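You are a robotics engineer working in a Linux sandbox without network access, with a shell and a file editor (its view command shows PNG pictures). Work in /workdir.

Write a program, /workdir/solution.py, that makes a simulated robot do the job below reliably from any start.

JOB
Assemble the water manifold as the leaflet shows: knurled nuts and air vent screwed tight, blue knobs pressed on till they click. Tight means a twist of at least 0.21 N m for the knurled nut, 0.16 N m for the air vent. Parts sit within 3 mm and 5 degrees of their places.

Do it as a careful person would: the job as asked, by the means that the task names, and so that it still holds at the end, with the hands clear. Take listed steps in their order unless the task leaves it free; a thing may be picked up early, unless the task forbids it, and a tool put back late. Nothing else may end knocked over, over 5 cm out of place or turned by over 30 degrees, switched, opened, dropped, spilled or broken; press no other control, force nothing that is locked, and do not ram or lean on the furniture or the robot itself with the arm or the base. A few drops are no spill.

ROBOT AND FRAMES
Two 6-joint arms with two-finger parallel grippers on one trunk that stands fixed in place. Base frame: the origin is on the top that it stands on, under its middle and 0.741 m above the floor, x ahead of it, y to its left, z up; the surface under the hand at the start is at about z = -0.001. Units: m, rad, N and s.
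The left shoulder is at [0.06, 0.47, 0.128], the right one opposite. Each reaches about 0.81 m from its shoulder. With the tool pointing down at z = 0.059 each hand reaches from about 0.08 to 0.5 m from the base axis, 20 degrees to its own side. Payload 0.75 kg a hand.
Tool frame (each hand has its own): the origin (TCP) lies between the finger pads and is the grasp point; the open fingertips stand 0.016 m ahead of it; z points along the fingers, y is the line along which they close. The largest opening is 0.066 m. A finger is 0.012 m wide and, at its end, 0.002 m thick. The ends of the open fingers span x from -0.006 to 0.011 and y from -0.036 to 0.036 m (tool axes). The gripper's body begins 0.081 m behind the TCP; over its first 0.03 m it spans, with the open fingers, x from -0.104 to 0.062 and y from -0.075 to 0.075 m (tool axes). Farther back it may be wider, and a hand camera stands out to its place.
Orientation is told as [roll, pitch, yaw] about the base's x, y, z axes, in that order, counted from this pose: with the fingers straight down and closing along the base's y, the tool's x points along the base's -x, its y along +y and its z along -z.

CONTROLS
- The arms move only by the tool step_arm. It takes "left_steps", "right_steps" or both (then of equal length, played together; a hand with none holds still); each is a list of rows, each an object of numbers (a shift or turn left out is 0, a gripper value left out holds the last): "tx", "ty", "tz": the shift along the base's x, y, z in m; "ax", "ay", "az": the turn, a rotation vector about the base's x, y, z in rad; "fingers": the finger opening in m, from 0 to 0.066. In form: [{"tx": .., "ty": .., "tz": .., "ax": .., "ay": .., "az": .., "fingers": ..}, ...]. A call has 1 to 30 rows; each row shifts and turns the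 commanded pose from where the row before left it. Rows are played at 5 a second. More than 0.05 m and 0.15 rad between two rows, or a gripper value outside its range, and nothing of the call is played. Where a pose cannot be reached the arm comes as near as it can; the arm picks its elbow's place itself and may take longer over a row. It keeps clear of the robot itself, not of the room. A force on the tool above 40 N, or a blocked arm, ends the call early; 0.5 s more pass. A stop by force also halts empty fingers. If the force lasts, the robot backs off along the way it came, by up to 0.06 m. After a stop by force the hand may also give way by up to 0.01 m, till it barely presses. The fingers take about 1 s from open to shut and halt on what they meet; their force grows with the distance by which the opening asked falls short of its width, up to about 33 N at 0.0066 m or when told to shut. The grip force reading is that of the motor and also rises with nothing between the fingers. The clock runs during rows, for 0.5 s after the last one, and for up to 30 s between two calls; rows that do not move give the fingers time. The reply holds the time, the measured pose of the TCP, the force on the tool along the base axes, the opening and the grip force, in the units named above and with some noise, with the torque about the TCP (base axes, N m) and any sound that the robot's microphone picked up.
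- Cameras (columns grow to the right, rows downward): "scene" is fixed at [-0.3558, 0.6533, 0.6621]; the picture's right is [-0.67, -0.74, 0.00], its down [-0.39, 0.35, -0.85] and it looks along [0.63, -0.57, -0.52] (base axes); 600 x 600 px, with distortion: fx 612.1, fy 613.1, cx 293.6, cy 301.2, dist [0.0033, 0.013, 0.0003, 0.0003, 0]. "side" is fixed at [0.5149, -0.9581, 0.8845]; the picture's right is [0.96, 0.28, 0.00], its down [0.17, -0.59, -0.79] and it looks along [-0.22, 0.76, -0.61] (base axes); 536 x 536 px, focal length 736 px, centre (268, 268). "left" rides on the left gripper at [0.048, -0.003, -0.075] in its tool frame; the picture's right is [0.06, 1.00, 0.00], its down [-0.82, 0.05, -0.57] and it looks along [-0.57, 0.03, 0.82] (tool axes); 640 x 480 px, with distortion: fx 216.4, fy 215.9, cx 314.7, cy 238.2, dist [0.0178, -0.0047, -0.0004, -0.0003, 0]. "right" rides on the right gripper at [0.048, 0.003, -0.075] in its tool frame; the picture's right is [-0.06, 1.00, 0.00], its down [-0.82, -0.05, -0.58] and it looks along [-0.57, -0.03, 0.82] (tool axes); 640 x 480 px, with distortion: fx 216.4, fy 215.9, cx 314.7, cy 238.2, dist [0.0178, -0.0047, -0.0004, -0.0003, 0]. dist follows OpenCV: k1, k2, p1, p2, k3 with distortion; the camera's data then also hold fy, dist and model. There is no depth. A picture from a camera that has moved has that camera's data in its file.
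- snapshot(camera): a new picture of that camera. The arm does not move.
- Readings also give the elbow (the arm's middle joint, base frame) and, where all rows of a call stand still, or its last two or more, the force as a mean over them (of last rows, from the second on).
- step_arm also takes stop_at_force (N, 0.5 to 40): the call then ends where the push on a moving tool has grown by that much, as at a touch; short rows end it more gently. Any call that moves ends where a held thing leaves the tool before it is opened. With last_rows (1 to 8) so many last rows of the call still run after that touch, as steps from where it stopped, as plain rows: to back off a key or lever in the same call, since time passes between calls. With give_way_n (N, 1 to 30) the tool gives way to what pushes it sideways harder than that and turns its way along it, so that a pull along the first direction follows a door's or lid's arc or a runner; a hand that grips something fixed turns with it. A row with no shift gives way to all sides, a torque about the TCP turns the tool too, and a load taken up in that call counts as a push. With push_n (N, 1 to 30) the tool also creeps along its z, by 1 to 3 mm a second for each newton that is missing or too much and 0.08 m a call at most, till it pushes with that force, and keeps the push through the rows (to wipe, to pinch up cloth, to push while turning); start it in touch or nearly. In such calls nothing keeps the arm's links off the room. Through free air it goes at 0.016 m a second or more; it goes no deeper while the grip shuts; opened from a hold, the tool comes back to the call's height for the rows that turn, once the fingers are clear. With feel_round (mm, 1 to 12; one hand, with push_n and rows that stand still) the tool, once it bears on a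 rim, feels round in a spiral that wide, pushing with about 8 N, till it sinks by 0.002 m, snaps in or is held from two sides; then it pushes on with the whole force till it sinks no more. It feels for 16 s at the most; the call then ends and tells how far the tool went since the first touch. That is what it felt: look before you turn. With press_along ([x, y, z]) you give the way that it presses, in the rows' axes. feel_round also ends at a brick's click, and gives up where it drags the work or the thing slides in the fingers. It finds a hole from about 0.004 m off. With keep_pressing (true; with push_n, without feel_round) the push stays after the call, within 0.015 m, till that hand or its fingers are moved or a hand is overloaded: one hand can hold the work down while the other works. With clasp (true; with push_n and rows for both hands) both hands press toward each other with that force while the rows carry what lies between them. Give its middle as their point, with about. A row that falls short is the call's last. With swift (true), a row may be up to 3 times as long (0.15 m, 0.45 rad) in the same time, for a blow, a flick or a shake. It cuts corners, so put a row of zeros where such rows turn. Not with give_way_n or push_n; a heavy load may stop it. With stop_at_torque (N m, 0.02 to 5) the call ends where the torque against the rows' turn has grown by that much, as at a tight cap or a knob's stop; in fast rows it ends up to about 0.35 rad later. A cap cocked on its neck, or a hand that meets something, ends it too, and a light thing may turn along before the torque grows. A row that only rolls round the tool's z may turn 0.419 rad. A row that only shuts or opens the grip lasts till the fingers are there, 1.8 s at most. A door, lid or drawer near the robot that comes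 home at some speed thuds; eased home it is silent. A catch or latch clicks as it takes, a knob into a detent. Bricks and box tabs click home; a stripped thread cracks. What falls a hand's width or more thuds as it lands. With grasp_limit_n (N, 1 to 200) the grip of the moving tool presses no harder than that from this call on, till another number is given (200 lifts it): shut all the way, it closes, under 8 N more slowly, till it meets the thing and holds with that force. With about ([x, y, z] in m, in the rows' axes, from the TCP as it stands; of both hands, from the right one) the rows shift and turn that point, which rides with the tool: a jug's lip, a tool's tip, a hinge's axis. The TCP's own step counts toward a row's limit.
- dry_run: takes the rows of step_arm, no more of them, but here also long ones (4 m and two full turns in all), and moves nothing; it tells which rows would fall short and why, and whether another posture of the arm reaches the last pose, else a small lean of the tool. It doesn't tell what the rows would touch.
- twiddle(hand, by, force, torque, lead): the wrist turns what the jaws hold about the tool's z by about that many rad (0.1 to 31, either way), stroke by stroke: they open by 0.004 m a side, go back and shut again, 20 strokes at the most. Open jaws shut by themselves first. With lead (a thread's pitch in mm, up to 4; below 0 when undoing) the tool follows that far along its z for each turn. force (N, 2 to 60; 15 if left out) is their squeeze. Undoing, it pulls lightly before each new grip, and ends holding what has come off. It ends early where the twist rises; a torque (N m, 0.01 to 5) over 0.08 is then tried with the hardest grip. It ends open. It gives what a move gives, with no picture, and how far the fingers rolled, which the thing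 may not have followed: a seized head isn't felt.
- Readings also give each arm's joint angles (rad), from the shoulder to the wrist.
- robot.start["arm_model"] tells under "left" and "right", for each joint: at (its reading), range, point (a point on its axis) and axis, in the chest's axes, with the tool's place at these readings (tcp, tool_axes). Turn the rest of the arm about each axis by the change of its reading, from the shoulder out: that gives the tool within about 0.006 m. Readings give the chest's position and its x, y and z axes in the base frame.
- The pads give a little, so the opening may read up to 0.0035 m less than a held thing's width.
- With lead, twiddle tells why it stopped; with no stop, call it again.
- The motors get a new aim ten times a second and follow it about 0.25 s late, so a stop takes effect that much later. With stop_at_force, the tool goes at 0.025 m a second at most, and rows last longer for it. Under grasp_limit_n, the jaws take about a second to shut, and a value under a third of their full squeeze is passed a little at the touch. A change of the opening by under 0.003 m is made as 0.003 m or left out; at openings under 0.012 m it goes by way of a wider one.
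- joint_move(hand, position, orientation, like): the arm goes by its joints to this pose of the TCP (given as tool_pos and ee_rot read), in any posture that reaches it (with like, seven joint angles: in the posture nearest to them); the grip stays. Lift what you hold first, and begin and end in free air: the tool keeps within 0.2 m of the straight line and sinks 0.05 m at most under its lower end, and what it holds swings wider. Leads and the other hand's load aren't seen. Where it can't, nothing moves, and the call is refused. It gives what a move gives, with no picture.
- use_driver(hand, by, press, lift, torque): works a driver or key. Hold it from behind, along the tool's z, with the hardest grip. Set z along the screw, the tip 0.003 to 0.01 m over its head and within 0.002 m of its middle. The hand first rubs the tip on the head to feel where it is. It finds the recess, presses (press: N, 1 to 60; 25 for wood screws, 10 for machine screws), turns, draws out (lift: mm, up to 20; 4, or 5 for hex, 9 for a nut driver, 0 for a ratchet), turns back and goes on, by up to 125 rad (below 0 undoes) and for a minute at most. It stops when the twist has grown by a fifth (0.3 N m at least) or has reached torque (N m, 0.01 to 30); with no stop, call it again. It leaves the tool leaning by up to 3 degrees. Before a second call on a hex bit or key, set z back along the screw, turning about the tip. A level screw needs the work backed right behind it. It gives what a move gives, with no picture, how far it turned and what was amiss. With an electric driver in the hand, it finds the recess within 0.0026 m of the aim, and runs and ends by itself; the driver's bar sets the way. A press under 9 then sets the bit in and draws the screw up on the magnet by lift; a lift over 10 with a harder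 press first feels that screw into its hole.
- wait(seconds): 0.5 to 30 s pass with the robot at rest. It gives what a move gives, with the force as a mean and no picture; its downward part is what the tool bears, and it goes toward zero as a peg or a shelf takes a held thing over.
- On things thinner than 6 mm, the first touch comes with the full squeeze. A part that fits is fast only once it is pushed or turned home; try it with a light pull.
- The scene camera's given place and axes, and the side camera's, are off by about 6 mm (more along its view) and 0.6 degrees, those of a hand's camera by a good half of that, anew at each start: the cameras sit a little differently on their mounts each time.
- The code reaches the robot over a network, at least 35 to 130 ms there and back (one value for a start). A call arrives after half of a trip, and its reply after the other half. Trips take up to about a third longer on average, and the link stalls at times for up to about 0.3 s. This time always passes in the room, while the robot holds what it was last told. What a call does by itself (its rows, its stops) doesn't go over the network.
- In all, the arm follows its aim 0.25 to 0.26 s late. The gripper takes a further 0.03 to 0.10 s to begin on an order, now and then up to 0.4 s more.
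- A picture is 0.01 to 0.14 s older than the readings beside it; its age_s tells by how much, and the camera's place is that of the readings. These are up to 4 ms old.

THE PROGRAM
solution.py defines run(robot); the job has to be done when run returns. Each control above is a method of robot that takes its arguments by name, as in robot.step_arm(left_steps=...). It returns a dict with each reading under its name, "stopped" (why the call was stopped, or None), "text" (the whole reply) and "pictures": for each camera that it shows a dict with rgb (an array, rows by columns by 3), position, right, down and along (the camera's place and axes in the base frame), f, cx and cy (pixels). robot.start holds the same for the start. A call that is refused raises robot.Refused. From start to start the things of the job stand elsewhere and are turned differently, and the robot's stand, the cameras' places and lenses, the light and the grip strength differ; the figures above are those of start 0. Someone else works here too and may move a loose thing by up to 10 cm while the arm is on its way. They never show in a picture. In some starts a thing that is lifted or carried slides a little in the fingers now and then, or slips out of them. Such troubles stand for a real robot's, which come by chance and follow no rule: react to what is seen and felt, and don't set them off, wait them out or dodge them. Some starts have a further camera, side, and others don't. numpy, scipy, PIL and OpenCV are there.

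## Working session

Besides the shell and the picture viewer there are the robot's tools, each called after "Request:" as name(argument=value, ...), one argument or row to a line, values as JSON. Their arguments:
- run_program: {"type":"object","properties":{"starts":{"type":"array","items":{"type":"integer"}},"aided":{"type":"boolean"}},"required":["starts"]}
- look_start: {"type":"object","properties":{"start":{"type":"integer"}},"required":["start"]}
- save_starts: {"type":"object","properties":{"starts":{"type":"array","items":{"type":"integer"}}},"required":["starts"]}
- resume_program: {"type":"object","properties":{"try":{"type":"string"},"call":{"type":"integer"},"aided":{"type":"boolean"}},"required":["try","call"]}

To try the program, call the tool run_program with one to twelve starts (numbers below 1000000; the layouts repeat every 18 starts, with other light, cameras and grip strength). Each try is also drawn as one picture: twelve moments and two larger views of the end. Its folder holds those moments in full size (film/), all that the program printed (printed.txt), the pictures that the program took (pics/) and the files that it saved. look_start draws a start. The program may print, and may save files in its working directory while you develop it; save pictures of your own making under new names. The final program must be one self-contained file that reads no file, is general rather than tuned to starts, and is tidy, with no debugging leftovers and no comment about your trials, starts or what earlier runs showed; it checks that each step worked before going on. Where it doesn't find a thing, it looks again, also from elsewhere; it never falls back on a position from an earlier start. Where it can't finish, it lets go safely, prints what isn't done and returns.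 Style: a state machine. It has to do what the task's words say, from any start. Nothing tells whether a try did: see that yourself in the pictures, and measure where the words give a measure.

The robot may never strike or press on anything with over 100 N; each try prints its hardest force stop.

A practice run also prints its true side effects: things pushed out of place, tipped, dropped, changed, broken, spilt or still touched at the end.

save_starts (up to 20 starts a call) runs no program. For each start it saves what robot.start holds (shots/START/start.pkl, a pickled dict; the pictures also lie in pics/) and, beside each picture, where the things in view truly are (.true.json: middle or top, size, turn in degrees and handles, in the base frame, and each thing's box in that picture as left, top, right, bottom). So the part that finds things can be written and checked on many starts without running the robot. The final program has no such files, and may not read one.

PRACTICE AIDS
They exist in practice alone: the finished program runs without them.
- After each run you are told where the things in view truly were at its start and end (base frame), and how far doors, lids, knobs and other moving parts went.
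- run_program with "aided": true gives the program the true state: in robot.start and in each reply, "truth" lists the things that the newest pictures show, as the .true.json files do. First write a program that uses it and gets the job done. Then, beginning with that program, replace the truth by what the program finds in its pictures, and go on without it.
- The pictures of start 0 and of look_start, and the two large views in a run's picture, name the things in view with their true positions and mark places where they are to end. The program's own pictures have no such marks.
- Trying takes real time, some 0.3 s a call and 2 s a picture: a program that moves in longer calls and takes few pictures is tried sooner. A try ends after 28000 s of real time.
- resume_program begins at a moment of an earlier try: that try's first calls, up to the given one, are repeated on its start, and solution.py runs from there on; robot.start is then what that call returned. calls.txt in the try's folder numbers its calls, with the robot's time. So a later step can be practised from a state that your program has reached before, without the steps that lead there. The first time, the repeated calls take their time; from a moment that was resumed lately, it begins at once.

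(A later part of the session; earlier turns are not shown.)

Request:
resume_program(
  try="018_start29",
  call=318,
)

```text
start 29: the program ran to its end; ended at 626 s after 25 calls; force stops 4, the hardest at 41 N; side effects: none; picture: runs/019_start29/film.png
truly, at the start (base frame, m): valve insert middle [0.141, 0.209, 0.024], turned -132.0 degrees; valve insert middle [0.014, 0.178, 0.003], turned -40.0 degrees; valve insert middle [0.07, 0.048, 0.016], turned 91.0 degrees; valve insert middle [0.379, 0.084, 0.024], turned 123.0 degrees; knurled nut middle [0.266, 0.207, 0.01], turned 12.0 degrees; valve knob middle [0.12, -0.286, 0.011], turned -44.0 degrees; knurled nut middle [0.39, -0.095, 0.008], turned -106.0 degrees; valve knob middle [0.239, -0.264, 0.011], turned -26.0 degrees; knurled nut middle [0.385, 0.22, 0.007], turned 20.0 degrees; valve knob middle [0.282, -0.199, 0.011], turned 136.0 degrees; knurled nut middle [0.324, -0.048, 0.01], turned -14.0 degrees; valve knob middle [0.259, -0.013, 0.011], turned -115.0 degrees; air vent middle [0.431, -0.237, 0.009], turned -166.0 degrees; water manifold leaflet middle [0.523, 0.229, 0.126], turned -89.0 degrees; water manifold board middle [0.234, -0.03, 0.002], turned -89.0 degrees; manifold bar middle [0.164, -0.033, 0.034], turned -89.0 degrees
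truly, at the end (base frame, m): valve insert middle [0.163, 0.008, 0.075], turned -81.0 degrees; valve insert middle [0.162, 0.068, 0.075], turned -16.0 degrees; valve insert middle [0.166, -0.113, 0.075], turned 88.0 degrees; valve insert middle [0.165, -0.052, 0.075], turned -148.0 degrees; knurled nut middle [0.162, 0.068, 0.065], turned 64.0 degrees; valve knob middle [0.12, -0.286, 0.011], turned -44.0 degrees; knurled nut middle [0.166, -0.112, 0.065], turned 34.0 degrees; valve knob middle [0.239, -0.264, 0.011], turned -26.0 degrees; knurled nut middle [0.283, 0.047, 0.01], turned -101.0 degrees; valve knob middle [0.282, -0.199, 0.011], turned 136.0 degrees; knurled nut middle [0.324, -0.048, 0.01], turned -14.0 degrees; valve knob middle [0.259, -0.013, 0.011], turned -115.0 degrees; air vent middle [0.431, -0.237, 0.009], turned -166.0 degrees; manifold bar middle [0.164, -0.033, 0.034], turned -89.0 degrees; water manifold board middle [0.234, -0.031, 0.002], turned -89.0 degrees; teal t-shirt middle [0.525, -0.198, 0.025], its own corners (two of the hem, then the upper outer ends) [[0.604, -0.191, -0.005], [0.532, -0.201, -0.005], [0.474, -0.101, -0.005], [0.582, -0.273, -0.005]], the middle of its top edge [0.44, -0.176, -0.001], 20% lying open
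fast q -1.02 T 0.06 xy [167, -111] w 0.0311 
fast q 0.79 T 0.09 xy [167, -111] w 0.0317 
fast q 2.58 T 0.26 xy [167, -111] w 0.0315 
hard q 2.60 T 0.35 xy [167, -111] w 0.0306 
hard q 2.63 T 0.41 xy [167, -111] w 0.0306 
hard q 2.65 T 0.44 xy [167, -111] w 0.0306 
hard q 2.67 T 0.45 xy [167, -111] w 0.0308 
hard q 2.70 T 0.46 xy [167, -111] w 0.0308 
hard q 2.71 T 0.47 xy [167, -111] w 0.0308 
hard q 2.74 T 0.43 xy [167, -110] w 0.0308 
hard q 2.77 T 0.42 xy [167, -110] w 0.031 
hard q 2.79 T 0.57 xy [167, -110] w 0.031 
hard q 2.81 T 0.47 xy [166, -110] w 0.031 
hard q 2.83 T 0.54 xy [166, -110] w 0.031 
hard q 2.88 T 0.29 xy [166, -110] w 0.0308 
slip q 2.99 T 0.07 xy [167, -112] w 0.0313 
slip q 3.06 T 0.14 xy [167, -112] w 0.031 
slip q 3.06 T 0.05 xy [167, -112] w 0.031 
slip q 3.06 T 0.04 xy [167, -112] w 0.0308 
slip q 3.06 T 0.11 xy [167, -112] w 0.0308 
slip q 3.06 T 0.09 xy [167, -111] w 0.0308
```

```bash
cd /workdir && wc -l src/*.py && cat src/e_arm.py
```

```text
  180 src/a_geometry.py
  162 src/b_things.py
  194 src/c_vision.py
  254 src/d_parts.py
  332 src/e_arm.py
  224 src/f_plan.py
  366 src/g_job.py
 1712 total
from d_parts import *


# ---------------------------------------------------------------- arms

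TOOL_DOWN = np.diag([-1.0, 1.0, -1.0])
TIP = 16 * MM
WIDE_OPEN = 66 * MM
JOINTS = [0, 1, 3, 4, 5, 6]
JOINT_STIFFNESS = 80
ROW_KEYS = ("tx", "ty", "tz", "ax", "ay", "az")


class Trouble(Exception):
    """A step did not work out."""


class Linkage:
    """Forward and inverse kinematics of one arm in the base frame."""

    def __init__(self, model, chest):
        self.at = np.array(model["at"])[JOINTS]
        self.limits = np.array(model["range"])[JOINTS]
        self.axes = unit(np.array(model["axis"])[JOINTS])
        self.points = np.array(model["point"])[JOINTS] + chest
        self.tool = frame(Rotation.from_matrix(np.array(model["tool_axes"]).T).as_matrix(), model["tcp"] + chest)
        self.shoulder, self.wrist = self.points[1], carry(inverse(self.tool), self.points[4])
        self.span = length(self.points[2] - self.shoulder) + length(self.points[4] - self.points[2])
        self.roll_sign = np.sign(self.axes[5] @ self.tool[:3, 2])

    def motion(self, changes, first=0):
        """How the links behind some joints move when these turn by the changes."""
        motion = np.eye(4)
        for axis, point, change in zip(self.axes[first:], self.points[first:], changes):
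            motion = motion @ frame(origin=point) @ spin(axis, change) @ frame(origin=-point)
        return motion

    def pose(self, q):
        return self.motion((q - self.at).T) @ self.tool

    def rough_solve(self, goal):
        """Joint angles with the elbow up and the wrist unflipped, NaN where the goal is too far."""
        axes = self.axes
        upper, fore = self.points[2] - self.shoulder, self.points[4] - self.points[2]
        reach = goal[..., :3, :3] @ self.wrist + goal[..., :3, 3] - self.shoulder
        waist = angle_about(axes[0], upper + fore, reach)
        reach = np.einsum("...ji,...j->...i", spin(axes[0], waist)[..., :3, :3], reach)
        cosine = ((reach ** 2).sum(-1) - upper @ upper - fore @ fore) / (2 * length(upper) * length(fore))
        bend = angle_about(axes[2], upper, fore)
        elbow = np.sign(bend) * np.arccos(np.clip(cosine, -1, 1)) - bend
        lift = angle_about(axes[1], upper + spin(axes[2], elbow)[..., :3, :3] @ fore, reach)
        rest = inverse(self.motion([waist, lift, elbow])) @ goal @ inverse(self.tool)
        pointing, bend = rest[..., :3, :3] @ axes[5], angle_about(axes[4], axes[3], axes[5])
        nod = np.sign(bend) * np.arccos(np.clip(pointing @ axes[3], -1, 1)) - bend
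        twist = angle_about(axes[3], spin(axes[4], nod)[..., :3, :3] @ axes[5], pointing)
        rest = inverse(self.motion([twist, nod], 3)) @ rest
        roll = angle_about(axes[5], axes[4], rest[..., :3, :3] @ axes[4])
        q = wrap(self.at + np.stack([waist, lift, elbow, twist, nod, roll], -1))
        return np.where((cosine < 0.995)[..., None], q, np.nan)

    def solve(self, goal):
        q = self.rough_solve(goal)
        return q if np.isnan(q).any() else self.rough_solve(goal @ inverse(self.pose(q)) @ goal)

    def allows(self, q, margin):
        return ((q > self.limits[:, 0] + margin) & (q < self.limits[:, 1] - margin)).all(-1)


class Arm:
    """One arm. Its poses are true poses in the board's frame.

    The hand camera's pictures teach it the joints' zero errors, the camera's seat and the places of the
    board and the bar, and its commands lead the joints by the play that their friction takes up.
    """

    PIVOT = np.array([0, 0, 0.1])

    def __init__(self, link, side):
        start = link.robot.start
        self.link, self.side, self.sign = link, side, 1 if side == "left" else -1
        self.linkage = Linkage(start["arm_model"][side], np.array(start["chest position"]))
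        self.aim, self.extra_lead = None, np.zeros((2, 6))
        self.first_mount = inverse(self.linkage.pose(self.q)) @ Picture(start["pictures"][side]).told
        self.first_board = np.eye(4)
        self.errors = np.zeros(21)
        self.doubt = np.diag(np.r_[[0.8 * DEG] * 3, [2.5 * DEG] * 3, [4 * MM] * 3, [0.3 * DEG] * 3,
                                   mm(20, 20, 8), [0.05 * DEG] * 2, 3 * DEG, 1 * MM, 1 * MM, 0.3 * DEG] ** 2)
        self.random = np.random.default_rng(0)

    def reading(self, name):
        return np.array(self.link.reply[f"{self.side}_{name}"])

    def mount_with(self, errors):
        """The camera in the tool's frame."""
        return self.first_mount @ nudged(np.eye(4), errors[6:12])

    def board_with(self, errors):
        """The board in the base frame."""
        return nudged(self.first_board, errors[12:18])

    @staticmethod
    def bar_with(errors):
        """How the bar has moved from its nominal place on the board."""
        return frame(turn(errors[20] * EZ), [BAR_X + errors[18], errors[19], 0]) @ frame(origin=-BAR_X * EX)

    q = property(lambda self: self.reading("joint angles")[JOINTS])
    opening = property(lambda self: float(self.reading("width")))
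    mount = property(lambda self: self.mount_with(self.errors))
    board = property(lambda self: self.board_with(self.errors))
    bar = property(lambda self: self.bar_with(self.errors))
    rolled = property(lambda self: self.q[5] * self.linkage.roll_sign)
    pose = property(lambda self: self.pose_at(self.q))

    def pose_at(self, q):
        return inverse(self.board) @ self.linkage.pose(q + self.errors[:6])

    def rough_joints(self, goals):
        return self.linkage.rough_solve(self.board @ goals) - self.errors[:6]

    def joints_for(self, goals):
        q = self.linkage.solve(self.board @ goals) - self.errors[:6]
        if not self.linkage.allows(q, 0.01).all():
            raise Trouble(f"the {self.side} arm cannot reach there")
        return q

    # ---- seeing

    def tool_in_camera(self, errors):
        return inverse(self.mount_with(errors))

    def board_in_camera(self, errors):
        return self.tool_in_camera(errors) @ inverse(self.linkage.pose(self.q + errors[:6])) @ self.board_with(errors)

    def bar_in_camera(self, errors):
        return self.board_in_camera(errors) @ self.bar_with(errors)

    def expect(self, seen, noise):
        """What the camera should see, how that follows the errors, and its covariance."""
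        guess, base = seen(self.errors), frame(origin=self.PIVOT)
        rates = np.array([gap(base, seen(self.errors + 1e-5 * e) @ inverse(guess) @ base) for e in np.eye(21)]).T * 1e5
        return guess, rates, rates @ self.doubt @ rates.T + noise

    def learn(self, fit, rates, spread):
        gain = self.doubt @ rates.T @ np.linalg.inv(spread)
        left = np.linalg.inv(np.linalg.inv(spread) + fit.evidence)
        self.errors = self.errors + gain @ fit.step
        self.doubt = self.doubt - gain @ (spread - left) @ gain.T

    def doubt_bar(self, shift):
        self.doubt[18:, 18:] += np.diag([shift, shift, shift / 0.15]) ** 2

    def see_fingers(self, picture):
        """Finds the camera's seat from the fingers' outline."""
        guess, rates, spread = self.expect(self.tool_in_camera, spread_of(0.25 * MM, 0.1 * DEG))
        starts = [guess] + [shifted(guess, sign * 4 * MM * e) for e in np.eye(3) for sign in (-1, 1)]
        fit = max((Fit(picture, finger_shape(self.opening), guess, np.linalg.inv(spread), self.PIVOT, start=start,
                       reaches=(16, 10, 6, 3, 2)) for start in starts), key=lambda f: f.count)
        if fit.score > 0.6:
            self.learn(fit, rates, spread)
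        return fit.score > 0.6

    def see(self, picture, shape, seen, others, least=40):
        """Fits the board or the bar to the picture and learns from it; the fit, or None if it is poor."""
        guess, rates, spread = self.expect(seen, spread_of(0.5 * MM, 0.12 * DEG))
        starts = [guess]
        if np.trace(spread[:3, :3]) > (5 * MM) ** 2:
            if shape is BOARD:
                return None
            starts += [search_bench(picture, guess, 2 * spread, self.PIVOT, self.random) for _ in range(3)]
        fit = max((Fit(picture, shape, guess, np.linalg.inv(spread), self.PIVOT,
                       [(carry(start, a), carry(start, b), r) for a, b, r in others], start, reaches=(7, 4, 2))
                   for start in starts), key=lambda f: f.count)
        picture.fits.append(fit)  # DEV
        log("  see", self.side, "board" if shape is BOARD else "bar", "%.2f n %d" % (fit.score, fit.count), fmt(fit.step))  # DEV
        if fit.score < 0.5 or fit.count < least:
            return None
        self.learn(fit, rates, spread)
        return fit

    def mask_fingers(self, picture):
        picture.free = picture.outside([carry(inverse(self.mount), hull) for hull in finger_hulls(self.opening)], 3)
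        picture.fits = []  # DEV

    def find_board(self, bar):
        """Searches a new picture for the fingers, and for the bar on its board anywhere before the robot."""
        picture, before = self.link.picture(self.side), self.first_board
        if self.see_fingers(picture):
            self.mask_fingers(picture)
            for self.first_board in board_guesses(picture, self.linkage.pose(self.q) @ self.mount):
                if self.see(picture, bar, self.bar_in_camera, (), 150):
                    self.see(picture, BOARD, self.board_in_camera, bar.solids)
                    return True
        self.first_board = before
        return False

    def look(self, bar, others):
        """A picture that knows its pose, and the bar's place if it shows the bar."""
        picture = self.link.picture(self.side)
        self.mask_fingers(picture)
        fit = self.see(picture, bar, self.bar_in_camera, others)
        self.see(picture, BOARD, self.board_in_camera, others + bar.solids)
        picture.camera = self.pose @ self.mount
        picture.bar = fit and picture.camera @ fit.pose
        return picture

    # ---- moving

    def take_aim(self):
        """Sets the commanded joint angles outright, to those that hold the arm where it is."""
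        self.aim = self.q + self.leads(self.q).mean(0)
        pose = self.linkage.pose(self.aim)
        try:
            self.link.call("joint_move", hand=self.side, position=pose[:3, 3].tolist(),
                           orientation=Rotation.from_matrix(pose[:3, :3] @ TOOL_DOWN).as_euler("xyz").tolist(),
                           like=np.insert(self.aim, 2, 0).tolist())
        except Trouble:
            log("  REFUSED", sys.exc_info()[1])  # DEV
            self.aim = self.q

    def command(self, aims, pace=0.149, **options):
        """Plays commanded joint angles; tells why they were cut short, if they were."""
        poses, rows = self.linkage.pose(np.vstack([self.aim, aims])), []
        for step in map(gap, poses, poses[1:]):
            pieces = int(max(length(step[:3]) / 0.049, length(step[3:]) / pace)) + 1
            rows += [dict(zip(ROW_KEYS, (step / pieces).tolist()))] * pieces
        for first in range(0, len(rows), 30):
            reply = self.link.call("step_arm", **{self.side + "_steps": rows[first:first + 30]}, **options)
            if reply["stopped"] or "out of reach" in reply["text"]:
                self.take_aim()
                return reply["stopped"] or "out of reach"
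        self.aim = aims[-1]
        return ""

    def leads(self, q):
        """How far each joint's command has to lead for the joint to turn down, and to turn up."""
        stretch = length((carry(self.linkage.pose(q), self.linkage.wrist) - self.linkage.shoulder)[:2])
        usual = [[-2.3, -4 - 80 * stretch, -13, -1.5, -3, -2], [2.3, 6.5 - 22 * stretch, 1, 1.5, 3, 2]]
        return np.array(usual) * 1e-3 + self.extra_lead

    def follow(self, path, in_free_air=True):
        """Moves the joints through a list of angles; short moves in free air teach it the leads."""
        if self.aim is None:
            self.take_aim()
        start = previous = self.q
        lead, last_way, aims = self.aim - start, np.zeros(6), []
        for q in path:
            way = np.sign(q - previous) * (abs(q - previous) > 1e-3)
            lead = np.select([way < 0, way > 0], self.leads(q), lead)
            previous, last_way = np.where(way, q, previous), np.where(way, way, last_way)
            aims.append(q + lead)
        stopped = self.command(aims + aims[-1:])
        if stopped:
            raise Trouble(f"the {self.side} arm did not get through ({stopped})")
        note("move", (self.side, start, path[-1], self.q, self.aim, last_way, len(path), in_free_air, self.extra_lead))  # DEV
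        if in_free_air and abs(path[-1] - start).max() < 0.12:
            learnt = 0.4 * np.clip(path[-1] - self.q, -5e-3, 5e-3) * [last_way < 0, last_way > 0]
            self.extra_lead = np.clip(self.extra_lead + learnt, -0.01, 0.01)

    def swing_to(self, goal):
        change = self.joints_for(goal) - self.q
        self.follow(self.q + np.outer(eased(abs(change).max() / 0.11), change))

    def glide(self, goal, pace=25 * MM, in_free_air=True):
        """Moves the tool straight to the goal, easing in and out."""
        start = self.pose
        step = gap(start, goal)
        count = max(length(step[:3]) / pace, length(step[3:]) / 0.14)
        self.follow(self.joints_for(np.array([nudged(start, step * t) for t in eased(count)])), in_free_air)

    def settle(self, goal, side=0.8 * MM, height=2 * MM):
        """Corrects till the fingertips are that near the goal's; the wrist alone takes up small errors."""
        tip = frame(origin=TIP * EZ)
        for _ in range(4):
            error = gap(self.pose @ tip, goal @ tip)
            log("    settle", fmt(error))  # DEV
            if abs(error[2]) > height or length(error[3:]) > 1.3 * DEG or length(error[:2]) > 3 * MM:
                self.glide(goal)
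            elif length(error[:2]) > side:
                weights = np.array([1, 1, 0.3, 0.02, 0.02, 0.02])
                rates = np.array([gap(self.pose @ tip, self.pose_at(self.q + 1e-4 * e) @ tip) for e in np.eye(6)[3:]])
                change = np.linalg.lstsq((rates * weights).T * 1e4, error * weights, rcond=None)[0]
                self.follow([self.q + np.r_[0, 0, 0, change]])
            else:
                return True
        return False

    def feel_down(self):
        """Presses lightly and feels round till what the hand holds sinks in."""
        rows = {self.side + "_steps": [{"tz": 0.0}] * 6}
        self.link.call("step_arm", **rows, push_n=4, press_along=[0, 0, -1], feel_round=3)
        self.take_aim()

    def lean(self, pose, force):
        """Loads the joints so that the hand, held up at that pose, presses straight down with the force."""
        q = np.r_[self.joints_for(pose)[:5], self.q[5]]
        levers = np.array([(self.pose_at(q + 1e-4 * e) - self.pose_at(q))[2, 3] for e in np.eye(6)]) * 1e4
        change = q + self.leads(q).mean(0) - force * levers / JOINT_STIFFNESS - self.aim
        return self.command(self.aim + np.outer(np.r_[eased(abs(change).max() / 0.03), 1], change))

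    def roll(self, by, pace=0.4, **options):
        """Turns the last joint, clockwise as the hand sees it; tells why it stopped early, if it did."""
        count = int(abs(by) / pace) + 1
        turns = np.arange(1, count + 1) / count * by * self.linkage.roll_sign
        return self.command(self.aim + np.outer(turns, np.eye(6)[5]), 0.415, **options)

    def grip(self, opening, force=200):
        if abs(opening - self.opening) > 2.5 * MM:
            self.link.call("step_arm", **{self.side + "_steps": [{"fingers": float(opening)}]}, grasp_limit_n=force)


def eased(count):
    """Fractions of a way, gentle at both ends and nowhere farther apart than one in count."""
    t = np.linspace(0, 1, int(1.5 * count) + 2)[1:]
    return t * t * (3 - 2 * t)


class Link:
    """The way to the robot; keeps its latest readings and the sounds that it heard."""

    def __init__(self, robot):
        self.robot, self.reply, self.heard = robot, robot.start, ""

    def call(self, name, **arguments):
        try:
            self.reply = getattr(self.robot, name)(**arguments)
        except self.robot.Refused as refusal:
            raise Trouble(f"{name} was refused: {refusal}") from refusal
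        self.heard += str(self.reply.get("heard") or "")
        return self.reply

    def picture(self, camera):
        return Picture(self.robot.snapshot(camera=camera)["pictures"][camera])
```

```bash
cd /workdir && cat src/g_job.py
```

```text
from f_plan import *


# ---------------------------------------------------------------- the job

class State(Enum):
    ORIENT = auto()
    SURVEY = auto()
    CHOOSE = auto()
    APPROACH = auto()
    PICK = auto()
    SET_ASIDE = auto()
    PUT_ON = auto()
    PRESS_HOME = auto()
    SCREW = auto()
    CHECK = auto()
    RECOVER = auto()
    RETREAT = auto()
    END = auto()


def hand_pose(x, y, z, yaw=0, lean=0):
    """The tool at a place, turned to the left and leaning its fingers forward by so many degrees."""
    return shifted(spin(EZ, yaw * DEG) @ spin(EY, -lean * DEG) @ frame(TOOL_DOWN), [x, y, z])


class Job:
    """The state machine: each state is a method that does its step, checks it and names the next state."""

    MOST_STEPS, MOST_SETBACKS = 400, 8

    def __init__(self, robot):
        self.link, self.bench = Link(robot), Bench()
        self.arms = [Arm(self.link, side) for side in ("left", "right")]
        self.arm = self.move = self.held = self.seat = self.level = None
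        self.setbacks, self.fastened = 0, False

    def run(self):
        state = State.ORIENT
        for step in range(self.MOST_STEPS + 1):
            if step == self.MOST_STEPS or self.setbacks > self.MOST_SETBACKS:
                state = State.RETREAT
            trace(self, state)  # DEV
            try:
                state = getattr(self, state.name.lower())()
            except Trouble as trouble:
                print(f"{state.name.lower()}: {trouble}")
                log("TROUBLE", trouble)  # DEV
                self.setbacks += 1
                state = {State.ORIENT: State.ORIENT, State.RETREAT: State.END}.get(state, State.RECOVER)
            if state is State.END:
                break
        for seat in self.bench.open_seats:
            print(f"Not done: the {seat.kind.name} at {seat.middle[1] / MM:+.0f} mm along the bar.")
        if not self.bench.open_seats:
            print("The manifold is assembled.")

    # ---- helpers

    def relief(self):
        return Relief(self.bench, self.arms)

    @staticmethod
    def parking_pose(arm):
        return inverse(arm.board) @ hand_pose(0.25, 0.42 * arm.sign, 0.25, -30 * arm.sign)

    def use(self, arm):
        """Parks the arm at work, unless it is this one."""
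        if self.arm not in (None, arm):
            self.travel(self.parking_pose(self.arm))
        self.arm = arm

    def travel(self, goal):
        load = [hull_of(solid)[::2] for solid in self.held.solids] if self.held else []
        self.arm.follow(route(self.arm, self.relief(), goal, load))

    def rise(self, by):
        self.arm.glide(shifted(self.arm.pose, by * EZ), 15 * MM)

    def lower_to(self, goal, side=0.8 * MM):
        """Comes down on the goal from straight above."""
        above = self.arm.pose[2, 3] - goal[2, 3]
        for height in mm(45, 22, 6):
            if above > height + 3 * MM:
                self.arm.glide(shifted(goal, height * EZ), 12 * MM)
        if above > 3 * MM:
            self.arm.glide(goal)
        self.arm.settle(goal, side)

    def carried(self):
        return self.held.moved(self.arm.pose)

    def look(self, others=()):
        load = self.carried().solids if self.held else []
        picture = self.arm.look(self.bench.shape, self.bench.loose_solids() + load + list(others))
        if picture.bar is not None:
            self.bench.bar = picture.bar
        note("cam", (self.arm.side, picture.camera, self.arm.mount, self.bench.bar, len(self.bench.fitted)))  # DEV
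        return picture

    def look_at_bar(self, others=()):
        for _ in range(2):
            picture = self.look(others)
            if picture.bar is not None:
                return picture
            keep(picture, "nobar", None, 1)  # DEV
            self.arm.doubt_bar(4 * MM)
        raise Trouble("the bar is not where it was")

    def check_hold(self, picture):
        """Sees how the held part sits between the fingers now."""
        part, score = fit_held(picture, self.carried(), self.arm.pose)
        before = self.held  # DEV
        if score > 0.3:
            self.held = part.moved(inverse(self.arm.pose))
        log("  held %.2f" % score, fmt(self.held.middle), "change", fmt(self.held.middle - before.middle), "%.1f" % (angle_about(EY, before.axis, self.held.axis) / DEG), versus(part))  # DEV
        keep(picture, "held")  # DEV

    def tool_for(self, goal):
        """The tool's pose, near the planned one, that has the held part at the goal."""
        tool = self.move.release
        axis = self.held.moved(tool).axis
        if angle(axis, goal.axis) > 3 * DEG:
            tool = frame(swing(axis, goal.axis)) @ tool
        return shifted(tool, goal.middle - self.held.moved(tool).middle)

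    def let_go(self, opening):
        self.held = None
        self.arm.grip(opening)

    def upright_hold(self, level, pinch=PINCH):
        """The pose in which the hand, turned as it is, takes the part on the seat from straight above."""
        part = self.bench.at_level(self.seat, level)
        return frame(frames_along(EZ, -self.arm.pose[:3, 0]), part.middle) @ tool_on(part.kind, 0, pinch)

    def best_hold(self, level):
        return Holds(self.arm, self.relief(), self.bench, self.bench.at_level(self.seat, level), 25 * MM, True).poses[0]

    def planner(self, part):
        return Planner(self.bench, self.arms, part, [seat for seat in self.bench.open_seats if seat.kind is part.kind])

    # ---- states

    def orient(self):
        """Each arm finds its fingers and the board in its camera's pictures."""
        for arm, other in (self.arms[::-1], self.arms):
            other.swing_to(self.parking_pose(other))
            self.arm = arm
            arm.grip(WIDE_OPEN)
            for x, y, lean in ((0.2, 0.07, 0), (0.26, 0.05, 0), (0.17, 0.14, -10), (0.24, 0.16, 10)):
                arm.swing_to(inverse(arm.board) @ hand_pose(x, y * arm.sign, 0.24, 0, lean))
                if arm.find_board(self.bench.shape):
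                    break
            else:
                raise Trouble(f"the {arm.side} hand does not see the manifold")
        return State.SURVEY

    def survey(self):
        """Both hands look over their halves of the bench; after a setback, from other places."""
        pictures, turned = [], (0, -25, 25)[self.setbacks % 3]
        for arm in sorted(self.arms, key=lambda arm: arm is not self.arm):
            self.use(arm)
            arm.grip(WIDE_OPEN)
            arm.doubt_bar(2 * MM)
            nearest, y = max(-0.12, 0.19 - arm.board[0, 3]), (0.13, 0.2)[self.setbacks % 2] * arm.sign
            for x, lean in ((max(nearest, -0.06), 0), (nearest, -22), (0.02, 22)):
                pose = hand_pose(x, y, 0.2, turned, lean)
                if strain(arm, pose[None]) + self.relief().crowding(pose[None], HAND_BODY) < 100:
                    self.travel(pose)
                    pictures.append(self.look())
        self.bench.take_stock(pictures)
        for part in self.bench.loose: log("  found", part.kind.name, fmt(part.middle), round(part.tilt / DEG), versus(part), part.info)  # DEV
        return State.CHOOSE

    def choose(self):
        """Takes up the leaflet's next step."""
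        self.seat = None
        if not self.bench.open_seats:
            return State.RETREAT
        kind = self.bench.open_seats[0].kind
        moves = [self.planner(part).best_move() for part in self.bench.loose if part.kind is kind]
        self.move = min(filter(None, moves), key=lambda move: move.rank, default=None)
        if not self.move:
            raise Trouble(f"no {kind.name} is in {'reach' if moves else 'sight'}")
        return State.APPROACH

    def approach(self):
        """Looks at the part from just above the grasp, since it may have been moved."""
        for _ in range(4):
            move = self.move
            log("  move", show(move))  # DEV
            self.use(move.arm)
            self.arm.grip(WIDE_OPEN)
            self.travel(shifted(move.grasp, HOVER * EZ))
            picture = self.look()
            part = self.bench.find_again(picture, move.part)
            keep(picture, "hover", None, 1)  # DEV
            self.move = part and self.planner(part).best_move()
            if not self.move:
                raise Trouble(f"the {move.part.kind.name} is not where it was")
            step = gap(move.grasp, self.move.grasp)
            if self.move.arm is move.arm and length(step[:3]) < 10 * MM and length(step[3:]) < 18 * DEG:
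                return State.PICK
        raise Trouble(f"the {part.kind.name} is not seen clearly")

    def pick(self):
        arm, move, kind = self.arm, self.move, self.move.part.kind
        arm.grip(move.opening)
        self.lower_to(move.grasp)
        part = move.part.moved(inverse(arm.pose))
        arm.grip(0)
        log("  width %.1f" % (arm.opening / MM), arm.reading("gripper_force"), fmt(part.middle))  # DEV
        if abs(arm.opening - kind.grip_width) > 3 * MM:
            arm.grip(move.opening)
            raise Trouble(f"the fingers missed the {kind.name}")
        self.bench.loose.remove(move.part)
        self.held = Part(kind, part.middle * [1, 0, 1], unit(part.axis * [1, 0, 1]))
        self.rise(HOVER - 5 * MM)
        return State.PUT_ON if move.seat else State.SET_ASIDE

    def set_aside(self):
        """Puts the part down on a spot that is seen to be free."""
        for _ in range(3):
            move = self.move
            self.travel(shifted(self.tool_for(move.goal), HOVER * EZ))
            picture = self.look()
            self.check_hold(picture)
            self.bench.review(picture, move.goal.middle, load=self.carried().solids)
            if all(length(part.middle - move.goal.middle) > 40 * MM for part in self.bench.loose):
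                break
            self.move = self.planner(move.part).aside({self.arm: move.taken}) or move
        self.lower_to(shifted(self.tool_for(move.goal), 4 * MM * EZ), 2 * MM)
        self.arm.glide(shifted(self.tool_for(move.goal), -2 * MM * EZ), 4 * MM, in_free_air=False)
        self.let_go(move.release_opening)
        self.bench.loose.append(move.goal)
        self.rise(HOVER - 5 * MM)
        return State.CHOOSE

    def put_on(self):
        """Lines the part up over its port by sight and lowers it; where it stands on a rim, feels it in."""
        arm, bench, kind = self.arm, self.bench, self.held.kind
        self.seat, self.level, self.fastened = self.move.seat, kind.loose_z, False
        self.travel(self.tool_for(bench.at_level(self.seat, kind.clear_z + 16 * MM)))
        for _ in range(3):
            self.check_hold(self.look_at_bar())
            goal = self.tool_for(bench.at_level(self.seat, kind.clear_z + 6 * MM))
            step = gap(arm.pose, goal)
            arm.glide(goal, 8 * MM)
            if length(step[:2]) < 4 * MM and length(step[3:]) < 4 * DEG:
                break
        arm.settle(goal, height=3.5 * MM)
        arm.glide(self.tool_for(bench.at_level(self.seat, kind.loose_z - 4 * MM)), 5 * MM, in_free_air=False)
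        for attempt in range(3):
            proud = self.carried().middle - bench.at_level(self.seat, kind.loose_z).middle
            log("  proud", fmt(proud), arm.reading("contact_force"))  # DEV
            if proud[2] < 2.2 * MM:
                break
            if attempt < 2:
                arm.feel_down()
        if proud[2] > 5 * MM:
            raise Trouble(f"the {kind.name} does not go on")
        straight = angle(arm.pose[:3, 2], -EZ) < 6 * DEG
        if straight and not kind.torque:
            return State.PRESS_HOME
        self.let_go(kind.grip_width + 12 * MM)
        return State.SCREW if straight else State.CHECK

    def press_home(self):
        """Presses a knob by its sides; an insert is held lightly, so that the fingertips bear on its flange."""
        arm, kind = self.arm, self.seat.kind
        if not self.held or (kind is INSERT and abs(self.held.middle[0] - PINCH[0]) > 2 * MM):
            self.let_go(kind.grip_width + 16 * MM)
            self.lower_to(self.upright_hold(self.level))
        arm.grip(0, 6 if kind is INSERT else 200)
        self.link.heard = ""
        for force in (16, 23, 28, 32, 36, 40):
            stopped = arm.lean(arm.pose, force)
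            log("  lean", force, arm.reading("contact_force"), fmt(arm.pose[:3, 3] - self.upright_hold(kind.home_z)[:3, 3]))  # DEV
            if stopped or "snap" in self.link.heard or length(arm.reading("contact_force")) > 31:
                break
        arm.lean(arm.pose, 0)
        self.fastened = kind is INSERT or "snap" in self.link.heard or self.level < kind.home_z + MM
        self.let_go(kind.grip_width + 12 * MM)
        return State.CHECK

    def screw(self):
        """Runs the part down with a light grip, stroke by stroke, and tightens it with a hard one."""
        arm, kind = self.arm, self.seat.kind
        opening, on_axis = kind.grip_width + 12 * MM, PINCH * EZ
        arm.grip(opening)
        self.lower_to(self.upright_hold(self.level, on_axis), 1.2 * MM)
        first, last = rolling_range(arm, self.relief())
        turned, snug = 0, False
        for _ in range(20):
            if not snug or last - arm.rolled < 1:
                arm.roll(first - arm.rolled)
            pinch = PINCH if snug else on_axis
            if snug or length(gap(arm.pose, self.upright_hold(kind.home_z + 2 * MM, pinch))[:3]) > 5 * MM:
                arm.settle(self.upright_hold(kind.home_z + MM, pinch), 1.5 * MM, 3 * MM)
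            arm.grip(0, 200 if snug else 9)
            if abs(arm.opening - kind.grip_width) > 3 * MM:
                break
            arm.lean(self.upright_hold(kind.home_z, pinch), 0.3)
            start = arm.rolled
            if snug:
                stopped = arm.roll(0.9, 0.04, stop_at_torque=kind.torque)
            else:
                stopped = arm.roll(last - start, 0.3, stop_at_torque=0.12)
            turned += arm.rolled - start
            log("  stroke %.2f of %.1f" % (arm.rolled - start, turned), snug, "w %.1f" % (arm.opening / MM), fmt(arm.pose[:3, 3] - self.upright_hold(kind.home_z, pinch)[:3, 3]), arm.reading("contact_force"), arm.reading("wrist_torque")[2])  # DEV
            self.fastened, snug = snug and "torque" in stopped, "torque" in stopped
            arm.grip(opening)
            if self.fastened or turned > 34:
                break
        arm.grip(opening)
        return State.CHECK

    def check(self):
        """Draws back and sees how the part sits on its port."""
        arm, bench, seat, kind = self.arm, self.bench, self.seat, self.seat.kind
        for each in self.arms:
            each.doubt_bar(0.5 * MM)
        self.rise(max(0.118 - carry(arm.pose, TIP * EZ)[2], 5 * MM))
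        bench.loose.append(bench.at_level(seat, kind.loose_z))
        try:
            arm.grip(WIDE_OPEN)
            self.travel(self.best_hold(0.121))
            picture = self.look_at_bar()
        finally:
            bench.loose.pop()
        home = bench.at_level(seat, kind.home_z)
        part, score = fit_seated(picture, home, bench.fixed_solids)
        self.level = kind.home_z + (part.middle - home.middle)[2]
        log("  CHECK", kind.name, "%.2f level %.1f" % (score, self.level / MM), self.fastened, versus(part))  # DEV
        keep(picture, "check")  # DEV
        if score < 0.3:
            self.seat = None
            raise Trouble(f"the {kind.name} is not on its port")
        if self.fastened and self.level < kind.home_z + 2.5 * MM and part.tilt < 6 * DEG:
            bench.fill(seat)
            self.setbacks = 0
            return State.CHOOSE
        self.setbacks += 1
        return State.SCREW if kind.torque else State.PRESS_HOME

    def recover(self):
        arm = self.arm
        if self.held and abs(arm.opening - self.held.kind.grip_width) < 3 * MM:
            self.rise(20 * MM)
            return State.PUT_ON if self.move.seat else State.SET_ASIDE
        if self.held:
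            self.seat = None
        self.let_go(min(max(arm.opening + 10 * MM, 30 * MM), WIDE_OPEN))
        if self.seat:
            return State.CHECK
        if arm.pose[2, 3] < 0.06:
            self.rise(50 * MM)
        return State.SURVEY

    def retreat(self):
        self.use(None)
        return State.END


def run(robot):
    Job(robot).run()
```

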